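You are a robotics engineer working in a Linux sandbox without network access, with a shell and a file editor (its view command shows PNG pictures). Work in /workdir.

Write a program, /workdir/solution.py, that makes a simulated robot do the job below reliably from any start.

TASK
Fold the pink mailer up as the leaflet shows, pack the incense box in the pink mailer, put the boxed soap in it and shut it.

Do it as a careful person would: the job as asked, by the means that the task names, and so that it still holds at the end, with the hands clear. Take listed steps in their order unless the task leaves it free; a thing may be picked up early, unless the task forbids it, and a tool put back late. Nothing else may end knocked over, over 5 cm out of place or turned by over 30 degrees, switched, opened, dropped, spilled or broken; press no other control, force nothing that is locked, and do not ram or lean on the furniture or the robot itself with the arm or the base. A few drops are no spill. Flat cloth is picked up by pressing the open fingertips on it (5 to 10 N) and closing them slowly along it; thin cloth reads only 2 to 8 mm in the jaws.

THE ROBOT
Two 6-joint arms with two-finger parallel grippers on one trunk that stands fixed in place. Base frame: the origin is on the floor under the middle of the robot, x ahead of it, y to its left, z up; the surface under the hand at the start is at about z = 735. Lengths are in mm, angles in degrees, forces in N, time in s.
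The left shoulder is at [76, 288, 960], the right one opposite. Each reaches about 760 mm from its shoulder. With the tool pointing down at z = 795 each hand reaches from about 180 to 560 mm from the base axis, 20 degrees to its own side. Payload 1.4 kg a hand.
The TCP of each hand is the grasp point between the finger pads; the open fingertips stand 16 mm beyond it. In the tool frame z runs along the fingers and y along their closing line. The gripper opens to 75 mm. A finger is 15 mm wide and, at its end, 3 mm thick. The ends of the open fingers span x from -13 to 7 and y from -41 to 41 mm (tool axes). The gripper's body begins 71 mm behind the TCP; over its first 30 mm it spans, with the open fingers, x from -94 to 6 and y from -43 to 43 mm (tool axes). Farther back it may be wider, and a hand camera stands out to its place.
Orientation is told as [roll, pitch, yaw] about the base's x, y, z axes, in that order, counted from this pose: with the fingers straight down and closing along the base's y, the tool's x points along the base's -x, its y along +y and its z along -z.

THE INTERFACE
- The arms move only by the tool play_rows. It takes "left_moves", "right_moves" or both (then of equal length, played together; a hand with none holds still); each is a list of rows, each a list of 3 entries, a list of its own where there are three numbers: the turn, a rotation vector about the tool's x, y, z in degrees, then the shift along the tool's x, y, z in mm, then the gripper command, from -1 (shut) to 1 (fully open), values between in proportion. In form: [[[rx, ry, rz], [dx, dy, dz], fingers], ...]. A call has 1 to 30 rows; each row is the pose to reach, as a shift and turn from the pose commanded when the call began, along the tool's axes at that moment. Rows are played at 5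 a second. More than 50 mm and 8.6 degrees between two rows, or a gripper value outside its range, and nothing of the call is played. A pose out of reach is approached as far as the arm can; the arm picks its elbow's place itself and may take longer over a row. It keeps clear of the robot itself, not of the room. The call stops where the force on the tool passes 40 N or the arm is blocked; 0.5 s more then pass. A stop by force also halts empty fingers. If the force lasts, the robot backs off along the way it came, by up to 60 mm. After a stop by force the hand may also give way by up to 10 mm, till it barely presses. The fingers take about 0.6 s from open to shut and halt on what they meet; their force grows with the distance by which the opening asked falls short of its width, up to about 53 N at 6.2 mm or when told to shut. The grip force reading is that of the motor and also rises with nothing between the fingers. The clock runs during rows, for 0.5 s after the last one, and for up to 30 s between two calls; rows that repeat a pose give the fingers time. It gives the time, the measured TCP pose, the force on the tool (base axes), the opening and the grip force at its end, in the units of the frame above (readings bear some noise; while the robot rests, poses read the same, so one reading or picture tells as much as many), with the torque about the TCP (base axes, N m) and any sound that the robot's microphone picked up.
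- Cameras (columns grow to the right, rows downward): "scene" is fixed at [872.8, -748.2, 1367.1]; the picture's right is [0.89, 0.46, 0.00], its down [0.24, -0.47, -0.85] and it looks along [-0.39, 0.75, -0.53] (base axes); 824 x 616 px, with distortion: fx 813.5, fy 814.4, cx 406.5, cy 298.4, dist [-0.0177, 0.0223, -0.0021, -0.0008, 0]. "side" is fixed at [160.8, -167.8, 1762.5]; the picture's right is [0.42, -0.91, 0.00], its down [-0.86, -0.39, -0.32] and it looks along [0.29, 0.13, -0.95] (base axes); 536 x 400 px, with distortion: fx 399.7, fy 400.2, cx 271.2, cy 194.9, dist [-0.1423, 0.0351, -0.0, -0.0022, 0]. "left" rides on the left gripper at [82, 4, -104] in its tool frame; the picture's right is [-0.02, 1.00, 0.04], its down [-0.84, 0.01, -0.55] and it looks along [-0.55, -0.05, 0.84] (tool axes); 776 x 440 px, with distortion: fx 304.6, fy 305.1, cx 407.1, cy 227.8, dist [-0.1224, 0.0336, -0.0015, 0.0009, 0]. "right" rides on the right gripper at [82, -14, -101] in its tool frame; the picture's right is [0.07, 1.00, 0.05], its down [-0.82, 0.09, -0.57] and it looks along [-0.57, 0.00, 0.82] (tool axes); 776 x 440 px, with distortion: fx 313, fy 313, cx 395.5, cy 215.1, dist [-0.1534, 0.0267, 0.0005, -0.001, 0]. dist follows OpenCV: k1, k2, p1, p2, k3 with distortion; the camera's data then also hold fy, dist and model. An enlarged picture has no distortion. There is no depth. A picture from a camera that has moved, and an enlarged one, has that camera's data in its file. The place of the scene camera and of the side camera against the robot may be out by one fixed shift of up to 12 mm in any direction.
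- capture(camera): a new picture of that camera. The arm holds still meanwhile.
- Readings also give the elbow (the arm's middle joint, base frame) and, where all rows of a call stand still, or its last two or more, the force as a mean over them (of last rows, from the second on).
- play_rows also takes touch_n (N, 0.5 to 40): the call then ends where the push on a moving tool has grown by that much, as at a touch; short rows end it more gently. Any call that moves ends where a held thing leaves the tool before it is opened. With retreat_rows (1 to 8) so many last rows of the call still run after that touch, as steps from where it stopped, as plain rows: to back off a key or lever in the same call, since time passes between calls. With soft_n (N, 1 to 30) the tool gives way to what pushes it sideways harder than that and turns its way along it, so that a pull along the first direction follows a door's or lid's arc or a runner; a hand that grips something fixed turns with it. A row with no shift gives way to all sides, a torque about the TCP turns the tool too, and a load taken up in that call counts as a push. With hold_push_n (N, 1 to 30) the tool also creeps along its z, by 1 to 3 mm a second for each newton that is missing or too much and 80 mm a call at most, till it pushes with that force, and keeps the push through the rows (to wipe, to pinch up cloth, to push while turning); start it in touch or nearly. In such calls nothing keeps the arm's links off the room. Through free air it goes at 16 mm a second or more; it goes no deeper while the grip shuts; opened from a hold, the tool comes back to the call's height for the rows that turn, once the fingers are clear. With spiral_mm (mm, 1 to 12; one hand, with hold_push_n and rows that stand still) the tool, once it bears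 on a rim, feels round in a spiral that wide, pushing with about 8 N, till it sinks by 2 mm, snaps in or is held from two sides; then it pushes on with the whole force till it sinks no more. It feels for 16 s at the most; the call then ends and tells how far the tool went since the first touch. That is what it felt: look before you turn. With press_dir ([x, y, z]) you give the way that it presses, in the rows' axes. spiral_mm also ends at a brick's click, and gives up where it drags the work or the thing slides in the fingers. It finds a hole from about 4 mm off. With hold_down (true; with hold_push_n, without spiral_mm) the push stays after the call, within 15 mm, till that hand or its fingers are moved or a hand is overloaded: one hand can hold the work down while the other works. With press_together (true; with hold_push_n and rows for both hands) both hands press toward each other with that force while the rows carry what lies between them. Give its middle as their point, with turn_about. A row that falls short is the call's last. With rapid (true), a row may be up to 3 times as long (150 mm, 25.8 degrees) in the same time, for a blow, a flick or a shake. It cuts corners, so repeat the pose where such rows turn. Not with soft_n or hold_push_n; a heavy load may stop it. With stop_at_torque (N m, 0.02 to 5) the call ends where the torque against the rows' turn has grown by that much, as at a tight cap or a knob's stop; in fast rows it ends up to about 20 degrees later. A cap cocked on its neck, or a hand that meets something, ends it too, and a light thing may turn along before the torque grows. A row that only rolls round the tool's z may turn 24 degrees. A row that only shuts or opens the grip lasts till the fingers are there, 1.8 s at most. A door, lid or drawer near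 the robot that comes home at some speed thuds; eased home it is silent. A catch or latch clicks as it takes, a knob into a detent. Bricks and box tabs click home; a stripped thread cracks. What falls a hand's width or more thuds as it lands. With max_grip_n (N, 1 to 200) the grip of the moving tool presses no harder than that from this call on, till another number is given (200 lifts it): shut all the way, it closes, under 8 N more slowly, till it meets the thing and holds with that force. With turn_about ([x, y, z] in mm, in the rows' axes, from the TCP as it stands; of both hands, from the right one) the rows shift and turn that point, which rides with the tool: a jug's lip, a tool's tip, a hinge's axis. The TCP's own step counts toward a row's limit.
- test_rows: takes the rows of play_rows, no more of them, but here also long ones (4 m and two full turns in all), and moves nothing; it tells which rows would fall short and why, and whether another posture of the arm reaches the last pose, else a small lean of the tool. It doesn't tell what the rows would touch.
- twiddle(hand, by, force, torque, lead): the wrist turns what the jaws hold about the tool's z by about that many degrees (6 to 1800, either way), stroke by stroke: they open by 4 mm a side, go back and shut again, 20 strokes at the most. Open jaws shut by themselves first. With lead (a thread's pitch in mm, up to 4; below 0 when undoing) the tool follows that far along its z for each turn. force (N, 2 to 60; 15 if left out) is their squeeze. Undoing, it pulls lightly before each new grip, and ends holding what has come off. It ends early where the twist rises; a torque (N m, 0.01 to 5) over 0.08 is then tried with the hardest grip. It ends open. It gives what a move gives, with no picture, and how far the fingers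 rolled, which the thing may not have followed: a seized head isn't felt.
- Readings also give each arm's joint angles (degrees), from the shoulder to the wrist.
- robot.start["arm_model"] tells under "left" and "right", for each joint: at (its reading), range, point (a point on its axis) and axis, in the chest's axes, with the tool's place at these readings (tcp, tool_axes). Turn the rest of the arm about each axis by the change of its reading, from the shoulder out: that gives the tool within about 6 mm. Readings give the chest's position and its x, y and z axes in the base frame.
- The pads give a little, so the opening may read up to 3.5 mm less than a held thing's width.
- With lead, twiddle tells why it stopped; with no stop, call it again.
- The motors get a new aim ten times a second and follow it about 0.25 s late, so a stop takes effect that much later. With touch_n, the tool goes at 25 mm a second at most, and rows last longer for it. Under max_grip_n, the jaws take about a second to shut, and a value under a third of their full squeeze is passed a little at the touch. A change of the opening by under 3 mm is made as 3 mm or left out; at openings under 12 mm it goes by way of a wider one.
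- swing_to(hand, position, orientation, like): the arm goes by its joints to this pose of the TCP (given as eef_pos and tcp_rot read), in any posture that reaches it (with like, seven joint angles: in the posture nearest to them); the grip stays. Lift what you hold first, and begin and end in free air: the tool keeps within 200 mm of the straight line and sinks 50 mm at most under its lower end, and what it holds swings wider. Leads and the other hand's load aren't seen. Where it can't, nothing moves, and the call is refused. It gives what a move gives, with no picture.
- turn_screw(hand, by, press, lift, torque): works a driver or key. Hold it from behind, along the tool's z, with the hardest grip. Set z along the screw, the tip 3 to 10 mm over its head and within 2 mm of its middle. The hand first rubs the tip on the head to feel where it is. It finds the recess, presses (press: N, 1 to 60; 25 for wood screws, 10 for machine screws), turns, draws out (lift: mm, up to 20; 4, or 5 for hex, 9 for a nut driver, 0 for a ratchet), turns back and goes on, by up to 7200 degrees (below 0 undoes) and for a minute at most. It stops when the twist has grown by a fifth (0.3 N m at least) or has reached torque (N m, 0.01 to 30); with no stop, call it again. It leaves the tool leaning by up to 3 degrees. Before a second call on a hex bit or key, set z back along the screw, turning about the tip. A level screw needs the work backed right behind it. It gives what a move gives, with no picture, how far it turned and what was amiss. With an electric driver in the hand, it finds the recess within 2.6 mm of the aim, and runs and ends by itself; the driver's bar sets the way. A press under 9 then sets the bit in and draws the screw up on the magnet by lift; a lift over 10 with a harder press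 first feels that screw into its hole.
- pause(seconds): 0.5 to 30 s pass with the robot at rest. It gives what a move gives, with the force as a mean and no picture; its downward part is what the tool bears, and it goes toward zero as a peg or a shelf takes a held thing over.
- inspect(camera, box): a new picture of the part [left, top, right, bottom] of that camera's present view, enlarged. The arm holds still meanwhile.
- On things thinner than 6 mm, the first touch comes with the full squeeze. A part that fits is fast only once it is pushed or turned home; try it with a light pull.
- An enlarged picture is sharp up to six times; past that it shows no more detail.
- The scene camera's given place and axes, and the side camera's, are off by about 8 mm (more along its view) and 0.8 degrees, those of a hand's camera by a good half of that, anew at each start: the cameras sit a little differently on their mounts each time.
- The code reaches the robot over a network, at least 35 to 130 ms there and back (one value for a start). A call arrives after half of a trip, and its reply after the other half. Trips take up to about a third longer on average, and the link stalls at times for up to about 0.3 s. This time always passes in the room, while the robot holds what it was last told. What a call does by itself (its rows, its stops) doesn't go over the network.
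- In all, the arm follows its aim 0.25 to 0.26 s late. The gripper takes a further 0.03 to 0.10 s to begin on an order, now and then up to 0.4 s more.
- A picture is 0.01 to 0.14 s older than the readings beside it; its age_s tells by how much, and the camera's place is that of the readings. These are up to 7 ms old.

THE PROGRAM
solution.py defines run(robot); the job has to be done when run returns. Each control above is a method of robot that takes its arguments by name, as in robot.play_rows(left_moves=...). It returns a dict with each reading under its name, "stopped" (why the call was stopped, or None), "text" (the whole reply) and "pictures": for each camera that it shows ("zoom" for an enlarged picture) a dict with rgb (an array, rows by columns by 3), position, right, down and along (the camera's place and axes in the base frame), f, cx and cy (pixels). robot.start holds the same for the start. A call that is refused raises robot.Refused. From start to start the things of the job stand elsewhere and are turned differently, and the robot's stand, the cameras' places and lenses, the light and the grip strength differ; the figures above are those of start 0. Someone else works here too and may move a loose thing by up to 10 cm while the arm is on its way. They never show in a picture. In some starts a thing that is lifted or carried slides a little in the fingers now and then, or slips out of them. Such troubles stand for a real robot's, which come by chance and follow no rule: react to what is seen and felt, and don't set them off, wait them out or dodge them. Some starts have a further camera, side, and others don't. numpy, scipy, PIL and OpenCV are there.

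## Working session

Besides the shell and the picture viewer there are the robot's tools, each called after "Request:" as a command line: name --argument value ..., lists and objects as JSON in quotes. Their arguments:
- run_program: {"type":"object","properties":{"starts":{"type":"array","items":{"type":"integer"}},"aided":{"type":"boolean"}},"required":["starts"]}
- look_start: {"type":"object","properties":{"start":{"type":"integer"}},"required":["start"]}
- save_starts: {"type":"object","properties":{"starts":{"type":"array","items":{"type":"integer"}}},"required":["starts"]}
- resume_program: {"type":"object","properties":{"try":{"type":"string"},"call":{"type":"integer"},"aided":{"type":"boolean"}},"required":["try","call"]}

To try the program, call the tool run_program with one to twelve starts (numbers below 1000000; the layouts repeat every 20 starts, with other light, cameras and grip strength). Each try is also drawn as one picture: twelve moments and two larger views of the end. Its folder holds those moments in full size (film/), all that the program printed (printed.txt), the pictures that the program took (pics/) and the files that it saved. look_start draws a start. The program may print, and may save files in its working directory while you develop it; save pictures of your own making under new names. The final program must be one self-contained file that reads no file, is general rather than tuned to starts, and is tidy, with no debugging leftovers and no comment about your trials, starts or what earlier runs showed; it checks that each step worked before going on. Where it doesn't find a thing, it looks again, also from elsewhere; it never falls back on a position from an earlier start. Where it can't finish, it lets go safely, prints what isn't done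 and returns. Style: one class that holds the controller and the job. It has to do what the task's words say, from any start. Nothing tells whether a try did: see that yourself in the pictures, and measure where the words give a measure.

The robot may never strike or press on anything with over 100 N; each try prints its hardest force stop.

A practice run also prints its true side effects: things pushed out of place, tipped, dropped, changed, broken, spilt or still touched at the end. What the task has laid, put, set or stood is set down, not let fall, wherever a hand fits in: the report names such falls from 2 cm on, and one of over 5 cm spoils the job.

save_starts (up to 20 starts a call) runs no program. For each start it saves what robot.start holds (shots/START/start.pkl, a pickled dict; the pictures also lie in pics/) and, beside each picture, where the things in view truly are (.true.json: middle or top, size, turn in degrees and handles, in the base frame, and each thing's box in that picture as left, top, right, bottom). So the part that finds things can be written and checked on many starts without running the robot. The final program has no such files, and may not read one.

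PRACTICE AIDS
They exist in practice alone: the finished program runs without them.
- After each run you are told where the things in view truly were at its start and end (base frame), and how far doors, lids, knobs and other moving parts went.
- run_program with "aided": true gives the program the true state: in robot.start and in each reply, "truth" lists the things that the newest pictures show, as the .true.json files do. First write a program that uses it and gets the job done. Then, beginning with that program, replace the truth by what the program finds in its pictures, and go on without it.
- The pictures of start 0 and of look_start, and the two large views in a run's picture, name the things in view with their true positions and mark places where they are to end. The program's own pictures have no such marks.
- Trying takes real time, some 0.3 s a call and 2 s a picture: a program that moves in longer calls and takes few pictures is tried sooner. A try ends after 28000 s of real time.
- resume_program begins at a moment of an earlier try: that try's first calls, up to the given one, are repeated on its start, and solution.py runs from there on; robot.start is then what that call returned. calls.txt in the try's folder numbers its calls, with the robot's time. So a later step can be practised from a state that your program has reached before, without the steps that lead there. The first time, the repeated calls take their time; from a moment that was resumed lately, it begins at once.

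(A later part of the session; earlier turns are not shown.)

```bash
cd /workdir; sed -n 1,420p dev/p4_job.py
```

```text
    # ------------------------------------------------------------ stops on the mailer

    def at(self, hand, place, yaw=0.0, lean=(0, 0), opening=0.0, push=(0, 0, 0), finger=0):
        """A stop in the mailer's frame, given for the right hand and mirrored for the left.

        At yaw 0 the gripper's nose points to the lid. With finger, place is that of one finger's end.
        """
        s = SIDE[hand]
        pose = hand_pose(np.multiply(place, (s, 1, 1)), 90 + s * yaw, (s * lean[0], lean[1]))
        offset = s * finger * opening / 2
        return stop(self.mailer @ pose @ frame((0, -offset, 0)), opening,
                    self.mailer[:3, :3] @ np.multiply(push, (s, 1, 1)), offset)

    def on_panel(self, hand, name, folds, place, yaw=0.0, lean=(0, 0), opening=0.0, push=(0, 0, 0), finger=0):
        """Like at(), with place and push given on the flat blank and carried along by the folds."""
        pose = panel_pose(sided("right", name), {sided("right", crease): angle for crease, angle in folds.items()})
        return self.at(hand, carry(pose, place), yaw, lean, opening, pose[:3, :3] @ push, finger)

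    def lag(self, hand):
        """How far the hand stands from its goal, in the mailer's axes as at() takes them."""
        return (self.where(hand) - self.arms[hand].goal)[:3, 3] @ self.mailer[:3, :3] * (SIDE[hand], 1, 1)

    def rise(self, hand, height=110.0):
        """Lets go of any push and lifts the hand straight up to a height."""
        goal = self.arms[hand].goal
        self.go(hand, [stop(goal), stop(frame((0, 0, max(0, height - goal[2, 3]))) @ goal)], 25)

    def approach(self, hand, point, height=110.0, within=1.5):
        """Goes over a stop at a safe height, sets the jaws there, and comes down to it."""
        above = stop(frame((0, 0, max(0, height - point.pose[2, 3]))) @ point.pose, point.opening)
        self.go(hand, above, 35, 200)
        self.go(hand, above)
        self.go(hand, point)
        self.settle(hand, within=within)

    def stand_by(self, hand):
        self.rise(hand)
        self.go(hand, stop(hand_pose((self.mailer[0, 3] - 35, -SIDE[hand] * 240, 125), SIDE[hand] * 30), 0), 35)

    def hold(self, hand, u, v, yaw=0.0, lean=(25, 0), force=24.0):
        """Presses the mailer down on the table."""
        def spot(z, push=0.0):
            return self.at(hand, (u, v, z), yaw, lean, 0, (0, 0, -push))

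        self.rise(hand)
        self.go(hand, [spot(110), spot(12)])
        self.go(hand, [spot(CARD), spot(0, force)], 6)

    # ------------------------------------------------------------ looking

    def look(self, hands, spans=(), reach=12):
        """Finds the mailer's place and the named folds anew, from the fixed cameras and those of some hands."""
        extent = np.concatenate([carry(self.mailer @ panel_pose(name, self.folds), panel.outline) for name, panel in PANELS.items()])
        views = [new_view(*self.zoom(camera, np.r_[extent - 25, extent + 25])) for camera in self.fixed]
        views += [new_view(self.capture(hand), self.camera_pose(hand)) for hand in hands]
        state = dict(self.folds, x=self.mailer[0, 3], y=self.mailer[1, 3], yaw=heading(self.mailer))
        found = [self.fit(views, state, dict(spans), reach)]
        if not fits(views, found[0]):
            found.append(self.fit(views, state, dict(spans), 120))
        self.folds = max(found, key=lambda trial: agreement(views, trial).sum())
        self.mailer = on_table(*(self.folds.pop(key) for key in ("x", "y", "yaw")))

    def survey(self, spans=(), reach=12, hands=HANDS):
        """Looks at the mailer from above its sides."""
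        for hand in hands:
            self.rise(hand)
        middle = on_table(*np.clip([*self.mailer[:2, 3], wrapped(heading(self.mailer) + 90) * 0.7], (370, -30, -28), (420, 30, 28)))
        self.move(40, 200, **{hand: [stop(middle @ hand_pose((-60, -s * 160, 170), s * 25, (-10, -s * 30)), 0)] * 2
                              for hand, s in SIDE.items() if hand in hands})
        self.look(hands, spans, reach)

    # ------------------------------------------------------------ the items

    def sightings(self, name):
        """Places where an item may lie: where it was left, then wherever a camera shows it."""
        yield self.places.get(name)
        for spot in [None, (400, 360, 200), (480, 200, 230), (300, 480, 150)]:
            if spot:
                self.move(40, **{hand: stop(hand_pose(np.multiply(spot, (1, -s, 1)), s * 20, (10, 0)), OPENING)
                                 for hand, s in SIDE.items()})
            for camera in (*HANDS, *self.fixed):
                yield self.see_item(camera, name)

    def see_item(self, camera, name):
        return find_item(self.capture(camera), self.camera_pose(camera), ITEMS[name])

    def at_item(self, hand, place, z, opening=OPENING):
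        """A stop astride an item, whichever way round suits the wrist."""
        x, y, _ = place[:3, 3]
        easy = np.degrees(np.arctan2(y + SIDE[hand] * 288, x - 76)) + SIDE[hand] * 15
        return stop(hand_pose((x, y, z), easy + wrapped(heading(place) - easy, 180)), opening)

    def pick(self, name):
        """Finds an item and closes the nearer hand on it; gives that hand."""
        for place in self.sightings(name):
            if place is None:
                continue
            hand = "left" if place[1, 3] > self.mailer[1, 3] else "right"
            for _ in range(5):
                self.rise(hand)
                self.approach(hand, stop(self.at_item(hand, place, 70).pose @ frame(axes=turn((0, 15, 0))), OPENING), within=3)
                guess, place = place, self.see_item(hand, name)
                if place is None:
                    break
                if np.linalg.norm((place - guess)[:2, 3]) < 30:
                    self.approach(hand, self.at_item(hand, place, 7), 35, 1.0)
                    self.jaws(hand, 0, ITEM_GRIP)
                    self.tell("gripped")
                    if self.holds(hand, name):
                        return hand
            self.rise(hand, 200)
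        raise Unfinished(f"the {name} could not be found and picked up")

    def holds(self, hand, name):
        return abs(self.width(hand) - ITEMS[name].size[1]) < 5

    def set_aside(self, name):
        """Moves an item out of the room that the folding needs, keeping it just above the table."""
        for _ in range(4):
            hand = self.pick(name)
            s, goal = SIDE[hand], self.arms[hand].goal
            place = self.places[name] = on_table(390, -s * 425, s * 60 if s * heading(goal @ frame(axes=DOWN)) > 0 else 0)
            self.go(hand, [stop(frame((0, 0, 8)) @ goal), self.at_item(hand, place, 15, 0)], 15)
            self.go(hand, self.at_item(hand, place, 6, 0), 4)
            arrived = self.holds(hand, name)
            self.tell("aside")
            self.jaws(hand, OPENING)
            self.rise(hand)
            if arrived:
                return
        raise Unfinished(f"the {name} could not be moved aside")

    # ------------------------------------------------------------ folding

    def fork_front(self, hand):
        """Bends the front wall up: one finger presses behind its crease, the other lifts its edge.

        The flat wall is held by the fingertip's very end, so the first stroke is short.
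        """
        def tip(z, lean, force=0.0, width=None):
            point = self.at(hand, (-25, -51, z), 90, (0, lean), width or OPENING, (0, 0.2 * force if width else 0, -force), -1)
            point.opening -= 14 if width else 0
            return point

        flat = self.folds["front"] < 3
        self.go(hand, tip(13, -4.5))
        self.settle(hand, within=1.0)
        self.go(hand, [tip(4, -4.5), tip(1, -4.5, 24)], 4)
        self.go(hand, tip(1, -4.5, 24, OPENING - 5), 4, 15 if flat else 12)
        self.jaws(hand, OPENING - 19, None)
        width, angle = self.width(hand), 24 if flat else 41
        self.tell("squeezed")
        self.go(hand, [tip(1, 0, 24, width), tip(1, 20, 22, width)], 3)
        self.tell("half")
        self.go(hand, tip(1, angle, 22 if flat else 15, width), 3, 15 if flat else 9)
        self.tell("forked")
        self.robot.pause(seconds=3)
        self.go(hand, [tip(1, angle, 13)] * 3 + [tip(40, 22), tip(110, 0)])

    def loosen_front(self, hand):
        """Forks the front wall till it stays up far enough to be pinched."""
        for _ in range(10):
            self.rise(hand)
            self.go(hand, self.at(hand, (-25, -51, 110), 90, opening=OPENING), grip=200)
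            self.look([hand], {"front": (0, 60)})
            if self.folds["front"] > 20:
                return
            try:
                self.fork_front(hand)
            except Interrupted:
                self.jaws(hand, OPENING)
        raise Unfinished("the front wall could not be lifted")

    def at_front(self, hand, v, z, opening, force=0.0, lean=(0, 0)):
        """A stop astride the front wall, told by the end of the inner finger."""
        return self.at(hand, (30, v, z), 90, np.add(lean, self.pinch), opening, (0, 0, -force), -1)

    def take_front(self, hand, lean=(0, 0)):
        """Closes the hand on the front wall, which sets the wall upright."""
        self.pinch = lean
        low = self.folds["front"] < 50
        opening, force = (74, 17) if low else (55, 0)
        self.approach(hand, self.at_front(hand, -53, 18, opening), 82, 1.0)
        if low:
            self.go(hand, [self.at_front(hand, -53, 7, opening), self.at_front(hand, -53, 4, opening, force)], 4)
        for _ in range(20):
            if self.width(hand) < 14:
                break
            point = self.at_front(hand, -54, 4 if low else 10, self.width(hand) - 10, force)
            point.opening -= 4
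            self.go(hand, point, 2.5, 20)
            self.tell("closing")
        self.go(hand, self.at_front(hand, -56, 8, 8), 4)
        self.jaws(hand, 0, 20)
        self.tell("pinched")
        if not 1 < self.width(hand) < 5 or abs(self.lag(hand)[2]) > 6:
            raise Unfinished("the front wall could not be pinched")
        self.folds["front"] = 90

    def leave_front(self, hand, rest):
        self.go(hand, [self.at_front(hand, -50, z, 36) for z in (11, 11, 11, 82)])
        self.folds["front"] = rest

    def slide_mailer(self, hand, goal):
        """With the front wall in the hand, slides the mailer to a new place."""
        step, begin = difference(goal, self.mailer), self.mailer
        way = []
        for t in np.linspace(0, 1, 9)[1:]:
            self.mailer = nudged(begin, t * step)
            way.append(self.at_front(hand, -57, 8, 0))
        self.go(hand, way, 10)
        self.settle(hand, within=2)

    def centre_blank(self):
        """Draws the flat blank along with a fingertip till its front wall lies between the hands."""
        for _ in range(5):
            self.survey(reach=30)
            front = carry(self.mailer, (0, -90, 0))
            shift = np.clip(front, (280, -40, 0), (320, 40, 0)) - front
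            length = np.linalg.norm(shift)
            if length < 15:
                break
            hand = "left" if self.mailer[1, 3] > 0 else "right"
            shift *= min(1.25 * length + 12, 130) / length
            spot = hand_pose(carry(self.mailer, (0, 40, 1)), SIDE[hand] * 40, (0, -SIDE[hand] * 20))
            self.park(OTHER[hand])
            self.approach(hand, stop(frame((0, 0, 12)) @ spot, 0))
            self.go(hand, stop(spot, 0, (0, 0, -10)), 4)
            self.go(hand, stop(frame(shift) @ spot, 0, 3 * shift / np.linalg.norm(shift) - (0, 0, 10)), 8)
            self.tell("dragged")
            self.rise(hand)
            self.mailer = frame(0.7 * shift) @ self.mailer

    def fold_front(self):
        self.centre_blank()
        hand = "right" if wrapped(heading(self.mailer) + 90) < 0 else "left"
        self.park(OTHER[hand])
        self.loosen_front(hand)
        self.take_front(hand)
        self.slide_mailer(hand, on_table(345, 0, -90))
        self.go(hand, [self.at_front(hand, -58 + lean / 12, 4, 0, 6, (28 * (lean > 20), lean)) for lean in (0, 20, 45, 56)], 5)
        self.tell("creased")
        self.robot.pause(seconds=4)
        self.go(hand, [self.at_front(hand, -56, 6, 0, 4, (0, 20)), self.at_front(hand, -57, 8, 0)], 6)
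        self.leave_front(hand, 76)
        self.survey({"front": (40, 100)}, 21)

    def under_lid(self, angle, push=0.0, out=0.0):
        """A stop of the right hand under the root of the tuck flap, with the back wall at an angle."""
        depth, gap = (np.interp(angle, (5, 30, 90, 140), span) for span in ((12, 18, 28, 35), (16, 18, 7, 5)))
        lean = np.interp(angle, (60, 140), (55, 40)), np.interp(angle, (30, 100), (-8, 14))
        point = self.on_panel("right", "tuck", {"back": angle, "lid": 9 * push}, (77.6 - depth + out, 256, -gap),
                              np.interp(angle, (60, 140), (20, 80)), lean, 0, (-0.5 * push * (angle < 80), 0, push))
        point.pose[2, 3] = max(point.pose[2, 3], 6)
        return point

    def raise_back(self, begin, end):
        for a in np.linspace(begin, end, 6)[1:]:
            self.go("right", self.under_lid(a, min(1.1, (a - begin) / 20)), 10)
            self.tell("a%d" % a)
        self.robot.pause(seconds=4)
        self.go("right", [self.under_lid(a) for a in np.linspace(end, 0.42 * end, 6)[1:]], 15)
        self.folds["back"] = 0.56 * end

    def fold_back(self):
        """The left hand tips the blank up by its front wall, so that the right one gets under the lid."""
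        self.stand_by("right")
        self.take_front("left", (25, 0))
        self.approach("right", self.under_lid(0, out=35), within=2)
        self.go("left", self.at_front("left", -59, 9, 0, 2, (0, -33)), 4)
        self.snap("tipped")
        self.go("right", self.under_lid(0), 6)
        self.go("right", self.under_lid(7), 6)
        self.go("left", self.at_front("left", -57, 9, 0), 4)
        self.leave_front("left", 70)
        self.tell("resting")
        self.hold("left", 40, 0, 70, (12, -14), 18)
        self.snap("held")
        self.raise_back(7, 80)
        self.hold("left", 150, -15, 0, (35, 0))
        self.raise_back(33, 137)
        self.go("right", self.under_lid(57, out=110))
        self.survey({"back": (0, 100), "front": (50, 90), "lid": (-5, 20)}, 21)

    def beside(self, hand, point, out, up):
        return stop(frame(self.mailer[:3, :3] @ (SIDE[hand] * out, 0, up)) @ point.pose, 0)

    def sweep(self, hand, tip, name, far, push):
        """Pushes a flap far inwards with a fingertip, so that it springs back to about square."""
        begin = max(0, self.folds[name] - 20)
        self.go(hand, [self.beside(hand, tip(begin, gap=22), *way) for way in [(70, 40), (30, 5), (0, 0)]])
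        self.settle(hand, within=2)
        self.go(hand, [tip(angle, push) for angle in np.linspace(begin, far, 7)], 7)
        self.robot.pause(seconds=4)
        self.snap("over")
        self.go(hand, [tip(angle) for angle in (120, 95, 70)], 12)
        self.go(hand, self.beside(hand, tip(65), 75, 40))
        self.folds[name] = 85

    def fold_ear(self, hand, wall, least):
        """Folds an ear in; a wall that isn't held leans along with it."""
        def tip(angle, push=0.0, gap=3.0):
            upright = self.folds[wall]
            leaning = (upright, 90, 88, 76) if upright < 84 else [upright] * 4
            folds = {wall: np.interp(angle, (0, 30, 90, 140), leaning), wall + " ear": angle}
            v, yaw, lean = (86, -90, np.interp(angle, (30, 100), (0, -17))) if wall == "back" else (-86, -80, 0)
            return self.on_panel(hand, wall + " ear", folds, (132, v, -gap), yaw, (38, lean), 0, (0, 0, push))

        name = f"{hand} {wall} ear"
        for far in (148, 154, 160):
            self.sweep(hand, tip, name, far, 1.4)
            self.survey({wall: (56, 96), name: (0, 110)}, hands=[hand])
            if self.folds[name] > least:
                return
        raise Unfinished(f"the {name} does not stay folded")

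    def fold_ears(self):
        self.stand_by("left")
        self.take_front("right", lean=(36, 0))
        self.slide_mailer("right", on_table(415, 0, -90))
        self.survey({"back": (60, 96)}, 15, ["left"])
        for wall in ("back", "front"):
            self.fold_ear("left", wall, 77)
        self.leave_front("right", 78)
        self.survey({"front": (56, 96), "back": (56, 96)})
        self.mark("left")
        self.square_walls("right")
        self.mark("square")
        for wall in ("back", "front"):
            self.fold_ear("right", wall, 84)

    def at_side(self, hand, z, opening, force=0.0, tilt=0.0, v=9.0):
        """A stop astride the ears or the side wall, with the mailer tilted about that side's foot."""
        point = self.at(hand, (90 + opening / 15, v, z), 0, (0, -36), opening, (0, 0, -force))
        point.pose = about(carry(self.mailer, (SIDE[hand] * 93, 0, 0)), SIDE[hand] * tilt * self.mailer[:3, 1]) @ point.pose
        return point

    def square_walls(self, hand):
        """Sets the back and the front upright; the other hand keeps them so by pinching both its ears."""
        def tip(angle, u=116.0, push=0.0):
            folds = {"back": angle, "lid": self.folds["lid"] + 2}
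            return self.on_panel(hand, "wing", folds, (u, 180, -6), -90, (50, 0), 0, (0, 0, push))

        other = OTHER[hand]
        self.approach(other, self.at_side(other, 16, 44))
        self.go(other, self.at_side(other, 6, 22, 6), 4)
        behind = self.folds["back"] - 10
        self.go(hand, [tip(behind, 175), tip(behind)], 20)
        self.go(hand, [tip(80, push=0.3), tip(86, push=0.3)], 6)
        self.settle(hand, within=1.0)
        self.tell("pushed")
        self.go(other, [self.at_side(other, 9, 0)] * 5, 4, 25)
        self.go(other, [self.at_side(other, 6, 0, 10)] * 2, 4, 6)
        self.snap("clamped")
        self.go(hand, [tip(75), tip(75, 175)])
        self.folds["back"] = 88
        self.stand_by(hand)
        self.take_front(hand, lean=(36, -2))
        self.go(other, [self.at_side(other, 6, 0, 10)] * 3, 4, 30)
        self.leave_front(hand, 88)
        self.survey({"front": (70, 96), "back": (70, 96), "lid": (-5, 20)}, hands=[hand])

    def straighten_lid(self, hand):
        """Pushes the lid back, so that the side walls pass in front of its wings."""
        def tip(lid, u=55.0, push=0.0):
            return self.on_panel(hand, "lid", dict(back=self.folds["back"], lid=lid), (u, 220, CARD + 3), 60, (45, -35), 0, (0, 0, -push))

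        ahead = self.folds["lid"] + 12
        self.go(hand, [tip(ahead + 15, 120), tip(ahead)])
        self.go(hand, tip(-6, push=0.6), 5)
        self.robot.pause(seconds=3)
        self.tell("straight")
        self.go(hand, [tip(ahead), tip(ahead + 15, 120)], 12)
        self.survey({"back": (70, 96), "lid": (-5, 20)}, hands=[hand])

    def astride(self, hand, down, lean, outside):
        """A stop with one finger behind the outer wall and one on the inner wall, which slopes down by an angle."""
        u, z = 87 - 45 * cos(down) - 1.5 * sin(down), 70 - 45 * sin(down) + 1.5 * cos(down)
        return self.at(hand, (u, 25, z), 0, (lean, -47), (outside - u) / cos(lean), (0, 0, -2.5 * cos(down) - 1), 1)

    def under_side(self, hand, outer, top, inner, push=0.0, lean=50.0, opening=0.0, out=0.0):
        """A stop with the back of the inner finger under the end of the side's three panels."""
        slant = max(0, 99 - lean - outer - top - inner)
        return self.on_panel(hand, "inner", dict(outer=outer, top=top, inner=inner),
                             (224.5 - 16 * cos(slant) + out, np.interp(outer, (30, 85), (-20, 25)), -16 * sin(slant)), 0,
                             (lean, np.interp(outer, (0, 85), (-10, -47))), opening,
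                             (-1.2 * push * sin(slant), 0, push), 1)

    def lift_side(self, hand):
        other = OTHER[hand]
        self.approach(hand, self.under_side(hand, 3, 3, 3, out=32))
        self.go(other, self.at_side(other, 9, 0, 0, 7), 3)
        self.tell("tilted")
        self.go(hand, self.under_side(hand, 3, 3, 3, out=-2), 5)
        self.go(other, self.at_side(other, 7, 0, 8, -1), 3)
        self.tell("down")
        for way in [(18, 9, 8, 1.2), (40, 6, 6, 1), (65, 6, 6, 1), (89, 7, 7, 1, 45)]:
            self.go(hand, self.under_side(hand, *way), 7)
            self.tell(str(way[:3]))

    def lock_side(self, hand):
        def deep(u, z, opening, force=0.0):
            return self.at(hand, (u, 25, z), 0, (0, -47), opening, (0, 0, -force))

        for way in [(91, 20, 16, 2, 40, 64), (91, 46, 15, 2, 32, 66)]:
            self.go(hand, self.under_side(hand, *way), 7)
            self.tell(str(way[:3]))
        for way in [(0, 26, 99), (15, 22, 96), (35, 18, 95), (55, 10, 95)]:
            self.go(hand, self.astride(hand, *way), 4, 10)
            self.tell("d%d" % way[0])
        self.go(hand, deep(78, 16, 38), 3)
        self.settle(hand, within=3)
        self.tell("low")
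        self.clicks = 0
        self.go(hand, [deep(*way) for way in [(81, 17, 28), (85, 18, 19), (89, 18, 10), (90, 18, 0)] for _ in range(3)], 3, 30)
        self.tell("squeezed")
        for force in (0, 12, 22):
            self.go(hand, [deep(88, 15, opening, force) for opening in (0, 12, 12, 12, 0, 0)], 3)
            self.tell("eased")
            if self.clicks >= 2:
```

```bash
cd /workdir; sed -n 420,601p dev/p4_job.py; cat dev/harness.py dev/e.py dev/ed.py dev/build.py dev/d.sh dev/dry.py dev/show.py
```

```text
            if self.clicks >= 2:
                break
        self.folds.update({f"{hand} {name}": 90 for name in ("outer", "top", "inner", "front ear", "back ear")})
        self.go(hand, [deep(89, 18, 30)] * 2)
        self.tell("opened")

    def leave_side(self, hand):
        self.go(hand, [self.at_side(hand, 12, 32)] * 3 + [self.at_side(hand, 85, 32, v=-12)], grip=200)
        self.stand_by(hand)

    def fold_sides(self):
        self.straighten_lid("right")
        self.stand_by("right")
        self.lift_side("right")
        self.need("right outer wall", 80)
        self.lock_side("right")
        self.need("right inner wall", 75)
        self.go("right", self.at_side("right", 11, 30), 6)
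        self.settle("right", within=2)
        self.go("right", [self.at_side("right", 9, 0)] * 5, 4, 30)
        self.leave_side("left")
        self.survey(hands=["left"])
        self.mark("one")
        self.stand_by("left")
        self.lift_side("left")
        self.need("left outer wall", 80)
        self.lock_side("left")
        self.need("left inner wall", 75)
        for hand in HANDS:
            self.leave_side(hand)
        self.folds.update(front=89, back=89)
        self.survey({"lid": (-4, 20)})

    # ------------------------------------------------------------ packing

    def turn_mailer(self, hand, goal):
        self.rise(OTHER[hand])
        self.park(OTHER[hand])
        self.take_front(hand)
        self.slide_mailer(hand, goal)
        self.leave_front(hand, 89)
        self.survey({"lid": (-4, 20)})

    def put_in(self, name, v, lean):
        """Lays an item across the floor with its middle at v; the mailer is turned so that the wrist clears the lid."""
        def spot(z, opening=0.0):
            return self.at(hand, (6, np.interp(z, (40, 90), (v, -20)), z), 90, (0, lean), opening)

        hand = "left" if self.places[name][1, 3] > 0 else "right"
        self.turn_mailer(hand, on_table(415, 0, -90 - SIDE[hand] * 40))
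        self.park(*HANDS)
        hand = self.pick(name)
        self.rise(hand, 20)
        way = [stop(hand_pose((300, -SIDE[hand] * y, z), SIDE[hand] * 85)) for y, z in [(260, 25), (140, 90)]]
        self.go(hand, way + [self.at(hand, (90, -25, 90), 90), spot(90)], 18)
        self.settle(hand, within=2)
        self.go(hand, spot(35), 10)
        self.settle(hand, within=1)
        self.go(hand, spot(9), 4)
        self.snap("down")
        opening = ITEMS[name].size[1] + 5
        self.go(hand, [spot(10, opening)] * 3 + [spot(40, opening)], 10, 200)
        return hand

    def pack_incense(self):
        """Lays the incense box in and pushes it to the back wall, where the hand doesn't fit."""
        hand = self.put_in("incense box", 4, -4)
        self.go(hand, [self.at(hand, (6, -24, z), 90) for z in (40, 40, 40, 11)], 10)
        self.go(hand, self.at(hand, (6, 16, 11), 90, (10, -18), 0, (0, 0.5, 0)), 4)
        self.snap("pushed")
        self.go(hand, [self.at(hand, (6, 5, 14), 90, (10, -15)), self.at(hand, (6, -20, 90), 90)])
        self.go(hand, [self.at(hand, (6, -20, 90), 90)] * 3)
        self.see_item(hand, "incense box")
        self.go(hand, self.at(hand, (100, -45, 100), 70))
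        self.survey({"lid": (-4, 20)})

    def pack_soap(self):
        hand = self.put_in("boxed soap", -12, 0)
        self.rise(hand, 90)
        self.go(hand, [self.at(hand, (6, -20, 90), 90)] * 3)
        self.see_item(hand, "boxed soap")
        self.see_item(hand, "incense box")
        self.go(hand, self.at(hand, (100, -45, 100), 70))
        self.survey({"lid": (-4, 20)})
        self.turn_mailer(hand, on_table(415, 0, -90))

    # ------------------------------------------------------------ shutting

    def fold_wing(self, hand):
        def tip(angle, push=0.0, gap=3.0):
            folds = dict(back=self.folds["back"], lid=self.folds["lid"] + 2 * push * cos(angle), wing=angle)
            return self.on_panel(hand, "wing", folds, (124, 176, -gap), -90, (38, np.interp(angle, (30, 100), (0, -17))),
                                 0, (0, 0, push))

        name = f"{hand} wing"
        self.take_front(OTHER[hand], lean=(36, 0))
        for far in (148, 154, 160):
            self.sweep(hand, tip, name, far, 2.2)
            self.survey({"lid": (-4, 20), name: (0, 110)}, hands=[hand])
            if self.folds[name] > 80:
                return self.leave_front(OTHER[hand], 89)
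        raise Unfinished(f"the {name} does not stay folded")

    def fold_wings(self):
        for hand in HANDS:
            self.survey({"lid": (-4, 20)})
            self.fold_wing(hand)

    def at_tuck(self, lid, tuck, opening=0.0, out=0.0, push=(0, 0, 0)):
        """A stop of the right hand astride the tuck flap."""
        point = self.on_panel("right", "tuck", dict(back=90), (48 + out, 262 + 0.8 * out, CARD / 2), 90, (50, 0), opening)
        upright, folded = (self.mailer @ panel_pose("tuck", dict(back=90, lid=k * lid, tuck=k * tuck)) for k in (0, 1))
        return stop(folded @ inverse(upright) @ point.pose, opening, self.mailer[:3, :3] @ push)

    def fold_tuck(self):
        """Twists the tuck flap forward while the left hand backs the mailer."""
        def behind(gap, push=0.0):
            return self.at("left", (3, 67 + gap, 38), 0, (65, 7), 0, (0, -push, 0))

        lid = self.folds["lid"]
        way = [self.at("left", (190, 60, 110), 0, (35, 0)), self.at("left", (130, 95, 50), 0, (65, 7)), behind(25), behind(12)]
        self.move(30, 200, left=way, right=[self.at_tuck(lid, 0, 40, 90), self.at_tuck(lid, 0, 40, 45)])
        self.settle(*HANDS, within=1.5)
        self.move(10, 40, left=behind(0), right=[self.at_tuck(lid, 0, 40)] + [self.at_tuck(lid, 0)] * 5)
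        self.tell("pinched")
        self.move(5, left=behind(0, 0.5), right=[self.at_tuck(lid - 3, a - lid, push=(0, 1.2, -2)) for a in (25, 50, 90)])
        self.robot.pause(seconds=4)
        self.tell("twisted")
        self.move(8, left=behind(0), right=[self.at_tuck(lid + 2, 46, opening) for opening in (0, 30, 30, 30)])
        self.move(left=way[::-1], right=self.at_tuck(lid + 2, 46, 30, 70))
        self.folds["tuck"] = 45

    def over_hinge(self, lid, press=0.0, brace=0.0, gap=0.0):
        """A stop of the left hand with one finger behind the back wall and the other on the lid."""
        pose = panel_pose("lid", dict(back=90, lid=lid))
        front = carry(pose, (0, 182, -4 - gap))
        _, run, drop = (0, 62 + gap, 54 + gap / 2) - front
        return self.at("left", front, 90, (50, -np.degrees(np.arctan2(drop, run))), min(OPENING, np.hypot(run, drop)),
                       press * pose[:3, 2] - (0, brace, 0), 1)

    def on_tuck(self, lid, tuck, push=0.0, drag=0.0, gap=2.5):
        return self.on_panel("right", "tuck", dict(back=90, lid=lid, tuck=tuck), (4, 276, -gap), 80, (25, -24), 0, (0, drag, push))

    def lower_lid(self):
        lid, tuck = self.folds["lid"], self.folds["tuck"]
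        self.go("right", [self.at("right", (100, -60, 235), 80, (40, -35)), self.on_tuck(lid, tuck, gap=25)], 25, 200)
        self.settle("right", within=1.5)
        for way in [(lid, tuck), (15, tuck + 5, 1.3), (24, tuck + 18, 2.3), (37, tuck + 22, 2.3), (50, tuck + 24, 2.3)]:
            self.go("right", self.on_tuck(*way), 5)
            self.tell(str(way))

    def tuck_in(self):
        self.go("left", [self.at("left", (150, 60, 150), 70, (45, 20), 75), self.over_hinge(50, gap=30), self.over_hinge(50, gap=8)], 25, 200)
        self.settle("left", within=1)
        self.go("left", [self.over_hinge(50, 0.5)] * 3, 4)
        self.tell("over")
        for tuck in (85, 100):
            self.move(4, right=self.on_tuck(50, tuck, 3.6), left=self.over_hinge(50, 0.5, 1.3))
            self.tell("t%d" % tuck)
        self.settle(*HANDS, within=1, rounds=2)
        self.tell("settled")
        for lid in (53, 60, 67):
            self.move(3, right=self.on_tuck(lid, 112, 3.6, 0.5), left=self.over_hinge(lid, 1.5, 1.3))
            self.settle(*HANDS, within=1, rounds=2)
            self.snap("l%d" % lid, ("right",))

    def shut_lid(self):
        self.turn_mailer("left", on_table(420, 0, -71))
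        self.mark("turned")
        self.fold_tuck()
        self.survey({"lid": (-4, 24), "tuck": (0, 70)})
        self.lower_lid()
        self.tuck_in()
        self.move(3, right=self.on_tuck(67, 100, gap=6), left=self.over_hinge(72, 4))
        self.go("right", [self.on_tuck(67, 100, gap=18), self.at("right", (150, -90, 95), 40, (26, -20))], 15)
        self.folds.update(lid=72, tuck=100)
        self.look(["right"], {"lid": (54, 90), "tuck": (50, 116)})
        self.go("left", [self.over_hinge(*way) for way in [(80, 4), (88, 5), (90, 10)]], 3)
        self.robot.pause(seconds=4)
        self.rise("left", 150)
        self.folds.update(lid=90, tuck=90)
        self.survey({"lid": (44, 94)})


import sys, pickle, base64, zlib, time, traceback
np.set_printoptions(precision=1, suppress=True, linewidth=220)
SHORT = {'front wall':'F','back wall':'B','lid':'lid','tuck flap':'tuck'}
for _s in ('left','right'):
    for _a,_b in (('front ear','fe'),('back ear','be'),('outer wall','o'),('wall top','t'),('inner wall','i'),('lid wing','w')): SHORT[_s+' '+_a]=_s[0].upper()+_b
TN={'front wall':'front','back wall':'back','lid':'lid','tuck flap':'tuck'}
for _s in HANDS:
    for _a,_b in (('front ear','front ear'),('back ear','back ear'),('outer wall','outer'),('wall top','top'),('inner wall','inner'),('lid wing','wing')): TN[_s+' '+_a]=_s+' '+_b
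class Proxy:
    def __init__(s, robot, n=0):
        s._r=robot; s.n=n; s.last={}; s.start=robot.start; s.Refused=robot.Refused; s.truth={}; s.fresh=set(); s.log=open('log.txt','w'); s.eat(robot.start)
    def eat(s,r):
        s.fresh=set()
        for t in r.get('truth',[]) or []: s.truth[t['name']]=t; s.fresh.add(t['name'])
    def __getattr__(s,name):
        f=getattr(s._r,name)
        def call(**kw):
            r=f(**kw); s.n+=1; s.eat(r)
            extra={k:v for k,v in r.items() if k not in('text','t','truth','pictures','taken','stops so far') and not k.startswith('stopped in') and not k.startswith(('left_','right_','chest','left joints allow','right joints allow')) and v is not None}
            if extra and name!='inspect': print('  !',s.n,name,str(extra)[:130],file=s.log,flush=True)
            return r
        return call
class Dev(Packer):
    snaps=True; nsnap=0
    def note(s,*a):
        print(*[round(float(v),2) if isinstance(v,(float,np.floating)) else v for v in a],file=s.robot.log,flush=True)
    def mark(s,name):
        d={k:v for k,v in s.__dict__.items() if k!='robot'}
        d['lenses']={k:dict(v,rgb=np.zeros_like(v['rgb'])) for k,v in s.lenses.items()}
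        d['reading']={k:v for k,v in s.reading.items() if k!='pictures'}
        pickle.dump((s.robot.n,d,s.robot.truth),open(f'ck_{name}.pkl','wb')); s.note('== mark',name,'call',s.robot.n,'t',s.reading['t'])
    def true_state(s):
        T=s.robot.truth;m=T['pink mailer'];o=getattr(s,'off',(0,0))
        return dict({b:T['pink mailer '+a]['now'] for a,b in TN.items() if 'pink mailer '+a in T},x=m['centre'][0]+o[0],y=m['centre'][1]+o[1],yaw=m['yaw'],floor=m['tilt'])
    def keep(s,kind,pics,**d):
        s.nsnap+=1
        d['pics']=[(dict(p,rgb=cv2.imencode('.jpg',p['rgb'],[1,95])[1]),c) for p,c in pics]
        d['hands']={h:(s.where(h),s.width(h)) for h in HANDS}
        pickle.dump(d,open('%s%03d.pkl'%(kind,s.nsnap),'wb'))
    def fit(s,views,state,spans,reach):
        r=fit_mailer(views,state,spans,reach);t=s.true_state() if s.robot.truth else r
        if 'floor' in spans and s.robot.truth: t['back']=t.get('back',0)-t['floor']
        s.keep('look',[(v.picture,v.camera) for v in views],state=state,spans=spans,reach=reach,true=t,fit=dict(r))
        s.note('look%d'%s.nsnap,*['%s %.0f(%+.0f)'%(k,r[k],wrapped(r[k]-t.get(k,np.nan))) for k in ('x','y','yaw',*spans)])
        return r
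    def see_item(s,camera,name):
        p,c=s.capture(camera),s.camera_pose(camera);r=find_item(p,c,ITEMS[name]);t=s.robot.truth.get(name)
        t=t and np.r_[np.add(t['centre'][:2],s.off),t['yaw']]
        s.keep('item',[(p,c)],name=name,true=t)
        s.note('item%d'%s.nsnap,camera,name,None if r is None else np.r_[r[:2,3],heading(r)] if t is None else np.r_[r[:2,3]-t[:2],wrapped(heading(r)-t[2],180)])
        return r
    def calibrate(s):
        Packer.calibrate(s);s.off=(s.mailer-s.true_mailer())[:2,3] if s.robot.truth else np.zeros(2);s.note('off',s.off)
    def need(s,name,low):
        if not hasattr(s,'dry'):
            s.capture('scene')
            if s.robot.truth['pink mailer '+name]['now']<low: s.snap('fail!'); raise RuntimeError(name)
    def true_mailer(s):
        m=s.robot.truth['pink mailer']; return on_table(m['centre'][0],m['centre'][1],m['yaw'])
    def tell(s,label=''):
        T=s.robot.truth; o=[]
        if 'pink mailer' in T:
            m=T['pink mailer']; x='%s y%d t%d'%([int(v) for v in m['centre']],m['yaw'],m['tilt'])+('' if 'pink mailer' in s.robot.fresh else '?')
            if x!=s.robot.last.get('m'): o.append(x); s.robot.last['m']=x
            for a,b in SHORT.items():
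                n='pink mailer '+a
                if n in T and abs(T[n]['now']-(0 if label.endswith('!') else s.robot.last.get(b,0)))>=1:
                    o.append('%s:%.0f%s'%(b,T[n]['now'],'' if n in s.robot.fresh else '?')); s.robot.last[b]=T[n]['now']
        for h in HANDS:
            w=s.where(h)
            if (w[2,3]<185 or abs(w[1,3])<300) and np.abs(np.r_[w[:3,3],s.width(h)]-s.robot.last.get(h,0)).max()>1:
                s.robot.last[h]=np.r_[w[:3,3],s.width(h)]
                B=inverse(s.mailer); f=lambda v,p=0:','.join('%.*f'%(p,x) for x in v)
                o.append('| %s %s e %s F %s w%.1f g%.0f'%(h[0].upper(),f(carry(B,w[:3,3]),1),f(B[:3,:3]@(w-s.arms[h].goal)[:3,3],1),f(B[:3,:3]@s.reading[h+'_force']),s.reading[h+'_grip_width'],s.reading[h+'_gripper_force']))
        s.note(label,*o)
    def snap(s,label,cams=('scene',),at=None,r=None):
        if s.snaps:
            pts=np.array([[u,v,z] for u in(-190,190) for v in(-110,170) for z in(0,150)]) if at is None else np.array(at)+r*np.r_[np.eye(3),-np.eye(3)]
            for c in cams:
                if c in HANDS: p=s.capture(c); pose=s.camera_pose(c)
                elif c in s.fixed: p,pose=s.zoom(c,carry(s.mailer,pts))
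                else: continue
                s.nsnap+=1; n='s%03d_%s_%s'%(s.nsnap,label.replace(' ','_'),c)
                cv2.imwrite(n+'.png',p['rgb'][:,:,::-1])
                pickle.dump(dict(pic={k:v for k,v in p.items() if k!='rgb'},pose=pose,mailer=s.mailer,hands={h:(s.where(h),s.reading[h+'_grip_width']) for h in HANDS},truth={k:s.robot.truth[k] for k in s.robot.fresh}),open(n+'.pkl','wb'))
        s.tell(label)
def run(robot):
    t0=time.time()
    if STATE:
        n,d,tr=pickle.loads(zlib.decompress(base64.b64decode(STATE)))
        s=Dev.__new__(Dev); s.__dict__.update(d); s.robot=Proxy(robot,n); s.robot.truth={**tr,**s.robot.truth}; s.nsnap=0
    else: s=Dev(Proxy(robot))
    for a in s.arms.values(): a.__dict__.setdefault('effort',np.zeros(6)); a.__dict__.setdefault('mount',np.zeros(3))
    try: experiment(s)
    except (RuntimeError,Unfinished) as e: s.note('FAILED',e)
    except Exception: s.note([(f.name,f.lineno) for f in traceback.extract_tb(sys.exc_info()[2])],repr(sys.exc_info()[1])); print('EXC')
    s.note('real time',int(time.time()-t0),'calls',s.robot.n)
def experiment(s):
    steps=[('cal',lambda:(s.find_blank(),s.park(*HANDS),s.anchor(*HANDS),s.calibrate())),('aside',lambda:[s.set_aside(n) for n in ITEMS]),('front',s.fold_front),('back',s.fold_back),('ears',s.fold_ears),('sides',s.fold_sides),('incense',s.pack_incense),('soap',s.pack_soap),('wings',s.fold_wings),('shut',s.shut_lid)]
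    for n,f in steps[getattr(s,'step',0):]:
        f(); s.step=getattr(s,'step',0)+1; s.snap(n+'!'); s.mark(n)
def experiment(s):
    for L in [(478,-154,17),(413,149,-179),(336,33,-122),(342,-26,-52)]:
        print('==',L);s.park(*HANDS)
        s.mailer=on_table(*L);s.folds=dict.fromkeys(PANELS,0.)
        s.fold_front()
    print('back');s.fold_back();s.mailer=on_table(415,0,-90);s.folds.update(back=90,lid=7);s.survey();s.go('left',s.at_side('left',6,0));s.straighten_lid('right')
import sys,glob,pickle,base64,zlib
d='/workdir/dev/'
src=''.join(open(f).read() for f in sorted(glob.glob(d+'p[0-9]*.py')))+open(d+'harness.py').read()+open(d+sys.argv[1]).read()
st=''
if len(sys.argv)>2:
    f=glob.glob(f'/workdir/runs/{sys.argv[2]}*/ck_{sys.argv[3]}.pkl')[0];b=open(f,'rb').read();st=base64.b64encode(zlib.compress(b)).decode()
    print('resume',f.split('/')[3],'call',pickle.loads(b)[0])
src+=f'\nSTATE={st!r}\n'
compile(src,'solution.py','exec');open('/workdir/solution.py','w').write(src)
python3 dev/dry.py $1 $2| sed -E 's/[LR]~(front|(left|right) (front|back) ear) [0-9]+ f. @[0-9/]+( \| )?//g' | grep -v ':: $' | cut -c1-230
import sys,os,inspect as insp
os.chdir('/tmp');src=open('/workdir/solution.py').read();exec(compile(src,'/workdir/solution.py','exec'));exec(open('/workdir/dev/shapes.py').read())
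n,d,tr=pickle.loads(zlib.decompress(base64.b64decode(STATE)))
LIM=float(sys.argv[1]) if len(sys.argv)>1 else 22
CL=float(sys.argv[2]) if len(sys.argv)>2 else 10
def _pc(p):
    g=np.stack(np.meshgrid(np.arange(-228,228,4.),np.arange(-122,294,4.)),-1).reshape(-1,2);o=p.outline[:,:2].astype(np.float32)
    g=g[np.all((g>=o.min(0))&(g<=o.max(0)),1)];g=[q for q in g if cv2.pointPolygonTest(o,tuple(q),False)>=0]
    for a,b in zip(o,np.roll(o,1,0)): g+=list(np.linspace(a,b,int(np.linalg.norm(a-b)/3)+2))
    return np.c_[np.array(g),np.full(len(g),1.5)]
PC={k:_pc(p) for k,p in PANELS.items()};PN=np.concatenate([[k]*len(v) for k,v in PC.items()])
class Dry(Dev):
    dry=True;rows=0;calls=0
    def note(s,*a):pass
    def tell(s,*a):pass
    def mark(s,*a):pass
    def snap(s,*a,**k):pass
    def settle(s,*a,**k):pass
    def capture(s,*a,**k):pass
    def width(s,h):return max(2.6,s.arms[h].opening+(10 if 50<s.arms[h].opening<57 else 0)-(11 if insp.stack()[1].function=="take_front" else 0))
    def look(s,*a,**k): pass
    def fork_front(s,h):
        Packer.fork_front(s,h);s.folds['front']=7 if s.folds['front']<3 else 25
    def lag(s,h): return np.zeros(3)
    def on_panel(s,hand,name,folds,*a,**k):
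        r=Packer.on_panel(s,hand,name,folds,*a,**k);r.folds={(f if f in PANELS else hand+' '+f):v for f,v in folds.items()};r.touch=name;return r
    def command_for(s,h,pt):
        r=Packer.command_for(s,h,pt);a=s.arms[h]
        s.tr[h].append((a.aim,a.angles,a.opening,difference(pt.pose,s.true_chain(h,a.angles)[0])));return r
    def read_angles(s,h): return s.arms[h].angles
    def move(s,speed=30.,grip=None,**ways):
        ways={h:w if isinstance(w,list) else [w] for h,w in ways.items()};s.W={};s.calls+=1;K=max(map(len,ways.values()))
        s.f1=dict(s.folds,**s.held)
        for k in range(K):
            leg={h:w[min(k,len(w)-1)] for h,w in ways.items()};s.f0=s.f1;s.held={};s.k='%d/%d'%(k,K);s.touch=getattr(s,'lt','#');s.lt='#'
            for p in leg.values():
                if hasattr(p,'folds'): s.held=p.folds;s.touch=s.lt=p.touch
            s.f1=dict(s.folds,**s.held);Packer.move(s,speed,**leg)
        o=['%s %.0f %s'%(k,*v) for k,v in s.W.items()]
        if o:
            fr=[f for f in insp.stack()[1:] if f.function!='go' and 'solution' in f.filename]
            print('<'.join('%s:%d'%(f.function,f.lineno) for f in fr[:2]),'::',' | '.join(o))
        return True
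    def worst(s,k,v,lim,t):
        if v<lim and v<s.W.get(k,(1e9,))[0]: s.W[k]=(v,t+' @'+s.k)
    def play(s,cmds,*a,**kw):
        N=max(map(len,s.tr.values()));s.rows+=N
        for i in range(N):
            T={h:s.tr[h][i] if s.tr[h] else (s.arms[h].aim,s.arms[h].angles,s.arms[h].opening,np.zeros(6)) for h in HANDS}
            for k in (0,1):
                c=clearance(s,{h:T[h][k] for h in HANDS},{h:T[h][2] for h in HANDS});s.worst('shelf',c[2],48,'');s.worst('arms',c[0],LIM,c[1])
            t=(i+1)/N;f={k:s.f0.get(k,0)*(1-t)+t*v for k,v in s.f1.items()}
            C=np.concatenate([carry(s.mailer@panel_pose(k,f),v) for k,v in PC.items()]);up=C[:,2]>6
            for h in HANDS:
                s.worst('ik '+h,-np.linalg.norm(T[h][3]),-3,str(T[h][1].round()))
                A=arm_cloud(s,h,T[h][1],T[h][2],True);near=np.char.startswith(NAMES,'f')&(NAMES!='fore')&(np.concatenate(list(CLOUDS.values()))[:,2]>-32)
                s.worst('table '+h,A[~near,2].min(),CL,NAMES[~near][A[~near,2].argmin()])
                for m,c in ((~near,up),(near,up&~np.char.endswith(PN,s.touch))):
                    if c.any():
                        dd,j=cKDTree(C[c],balanced_tree=False).query(A[m],distance_upper_bound=CL);k=dd.argmin()
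                        if dd[k]<CL: s.worst(h[0].upper()+'~'+PN[c][j[k]],dd[k],CL,NAMES[m][k])
        s.tr={h:[] for h in HANDS}
        return True
if os.path.exists('/workdir/dev/dry_extra.py'): exec(open('/workdir/dev/dry_extra.py').read())
s=Dry.__new__(Dry);s.folds={};s.held={};s.__dict__.update(d);s.robot=SimpleNamespace(truth=tr,fresh=set(tr),n=0,pause=lambda **k:s.reading);s.tr={h:[] for h in HANDS}
for a in s.arms.values(): a.__dict__.setdefault('effort',np.zeros(6));a.__dict__.setdefault('mount',np.zeros(3))
s.folds={**dict.fromkeys(PANELS,0.),**s.folds};s.__dict__.setdefault('places',{})
experiment(s);print('dry: rows',s.rows,'calls',s.calls)
# show.py [run-prefix] [cols] [width] [filter]: prints log of newest run and tiles its snaps into /tmp/a.jpg
import sys,glob,cv2,numpy as np,os,re
a=sys.argv[1:]+[None]*4
run=sorted(glob.glob('/workdir/runs/'+(a[0] if a[0] and a[0]!='-' else '')+'*'))[-1];cols=int(a[1] or 3);w=int(a[2] or 520);h=w*3//4
print(run)
if not a[3] and os.path.exists(run+'/log.txt'): print(open(run+'/log.txt').read()[-7000:])
ims=[]
cv2.imwrite('/tmp/a.jpg',np.zeros((8,8,3),np.uint8))
for f in sorted(glob.glob(run+'/s[0-9]*.png')):
    if a[3] and not re.search(a[3],os.path.basename(f)): continue
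    im=cv2.imread(f)
    if im.shape[1]/im.shape[0]>1.5: m=(im.shape[1]-im.shape[0]*4//3)//2;im=im[:,m:-m]
    im=cv2.resize(im,(w,h),interpolation=cv2.INTER_AREA);im=(255*np.clip(im/np.percentile(im,99.5),0,1)**.75).astype(np.uint8)
    cv2.putText(im,os.path.basename(f)[1:-4],(4,16),0,.5,(0,255,255),1,cv2.LINE_AA);ims.append(im)
if ims:
    cols=min(cols,len(ims))
    while len(ims)%cols: ims.append(ims[0]*0)
    cv2.imwrite('/tmp/a.jpg',np.vstack([np.hstack(ims[i:i+cols]) for i in range(0,len(ims),cols)]))
```

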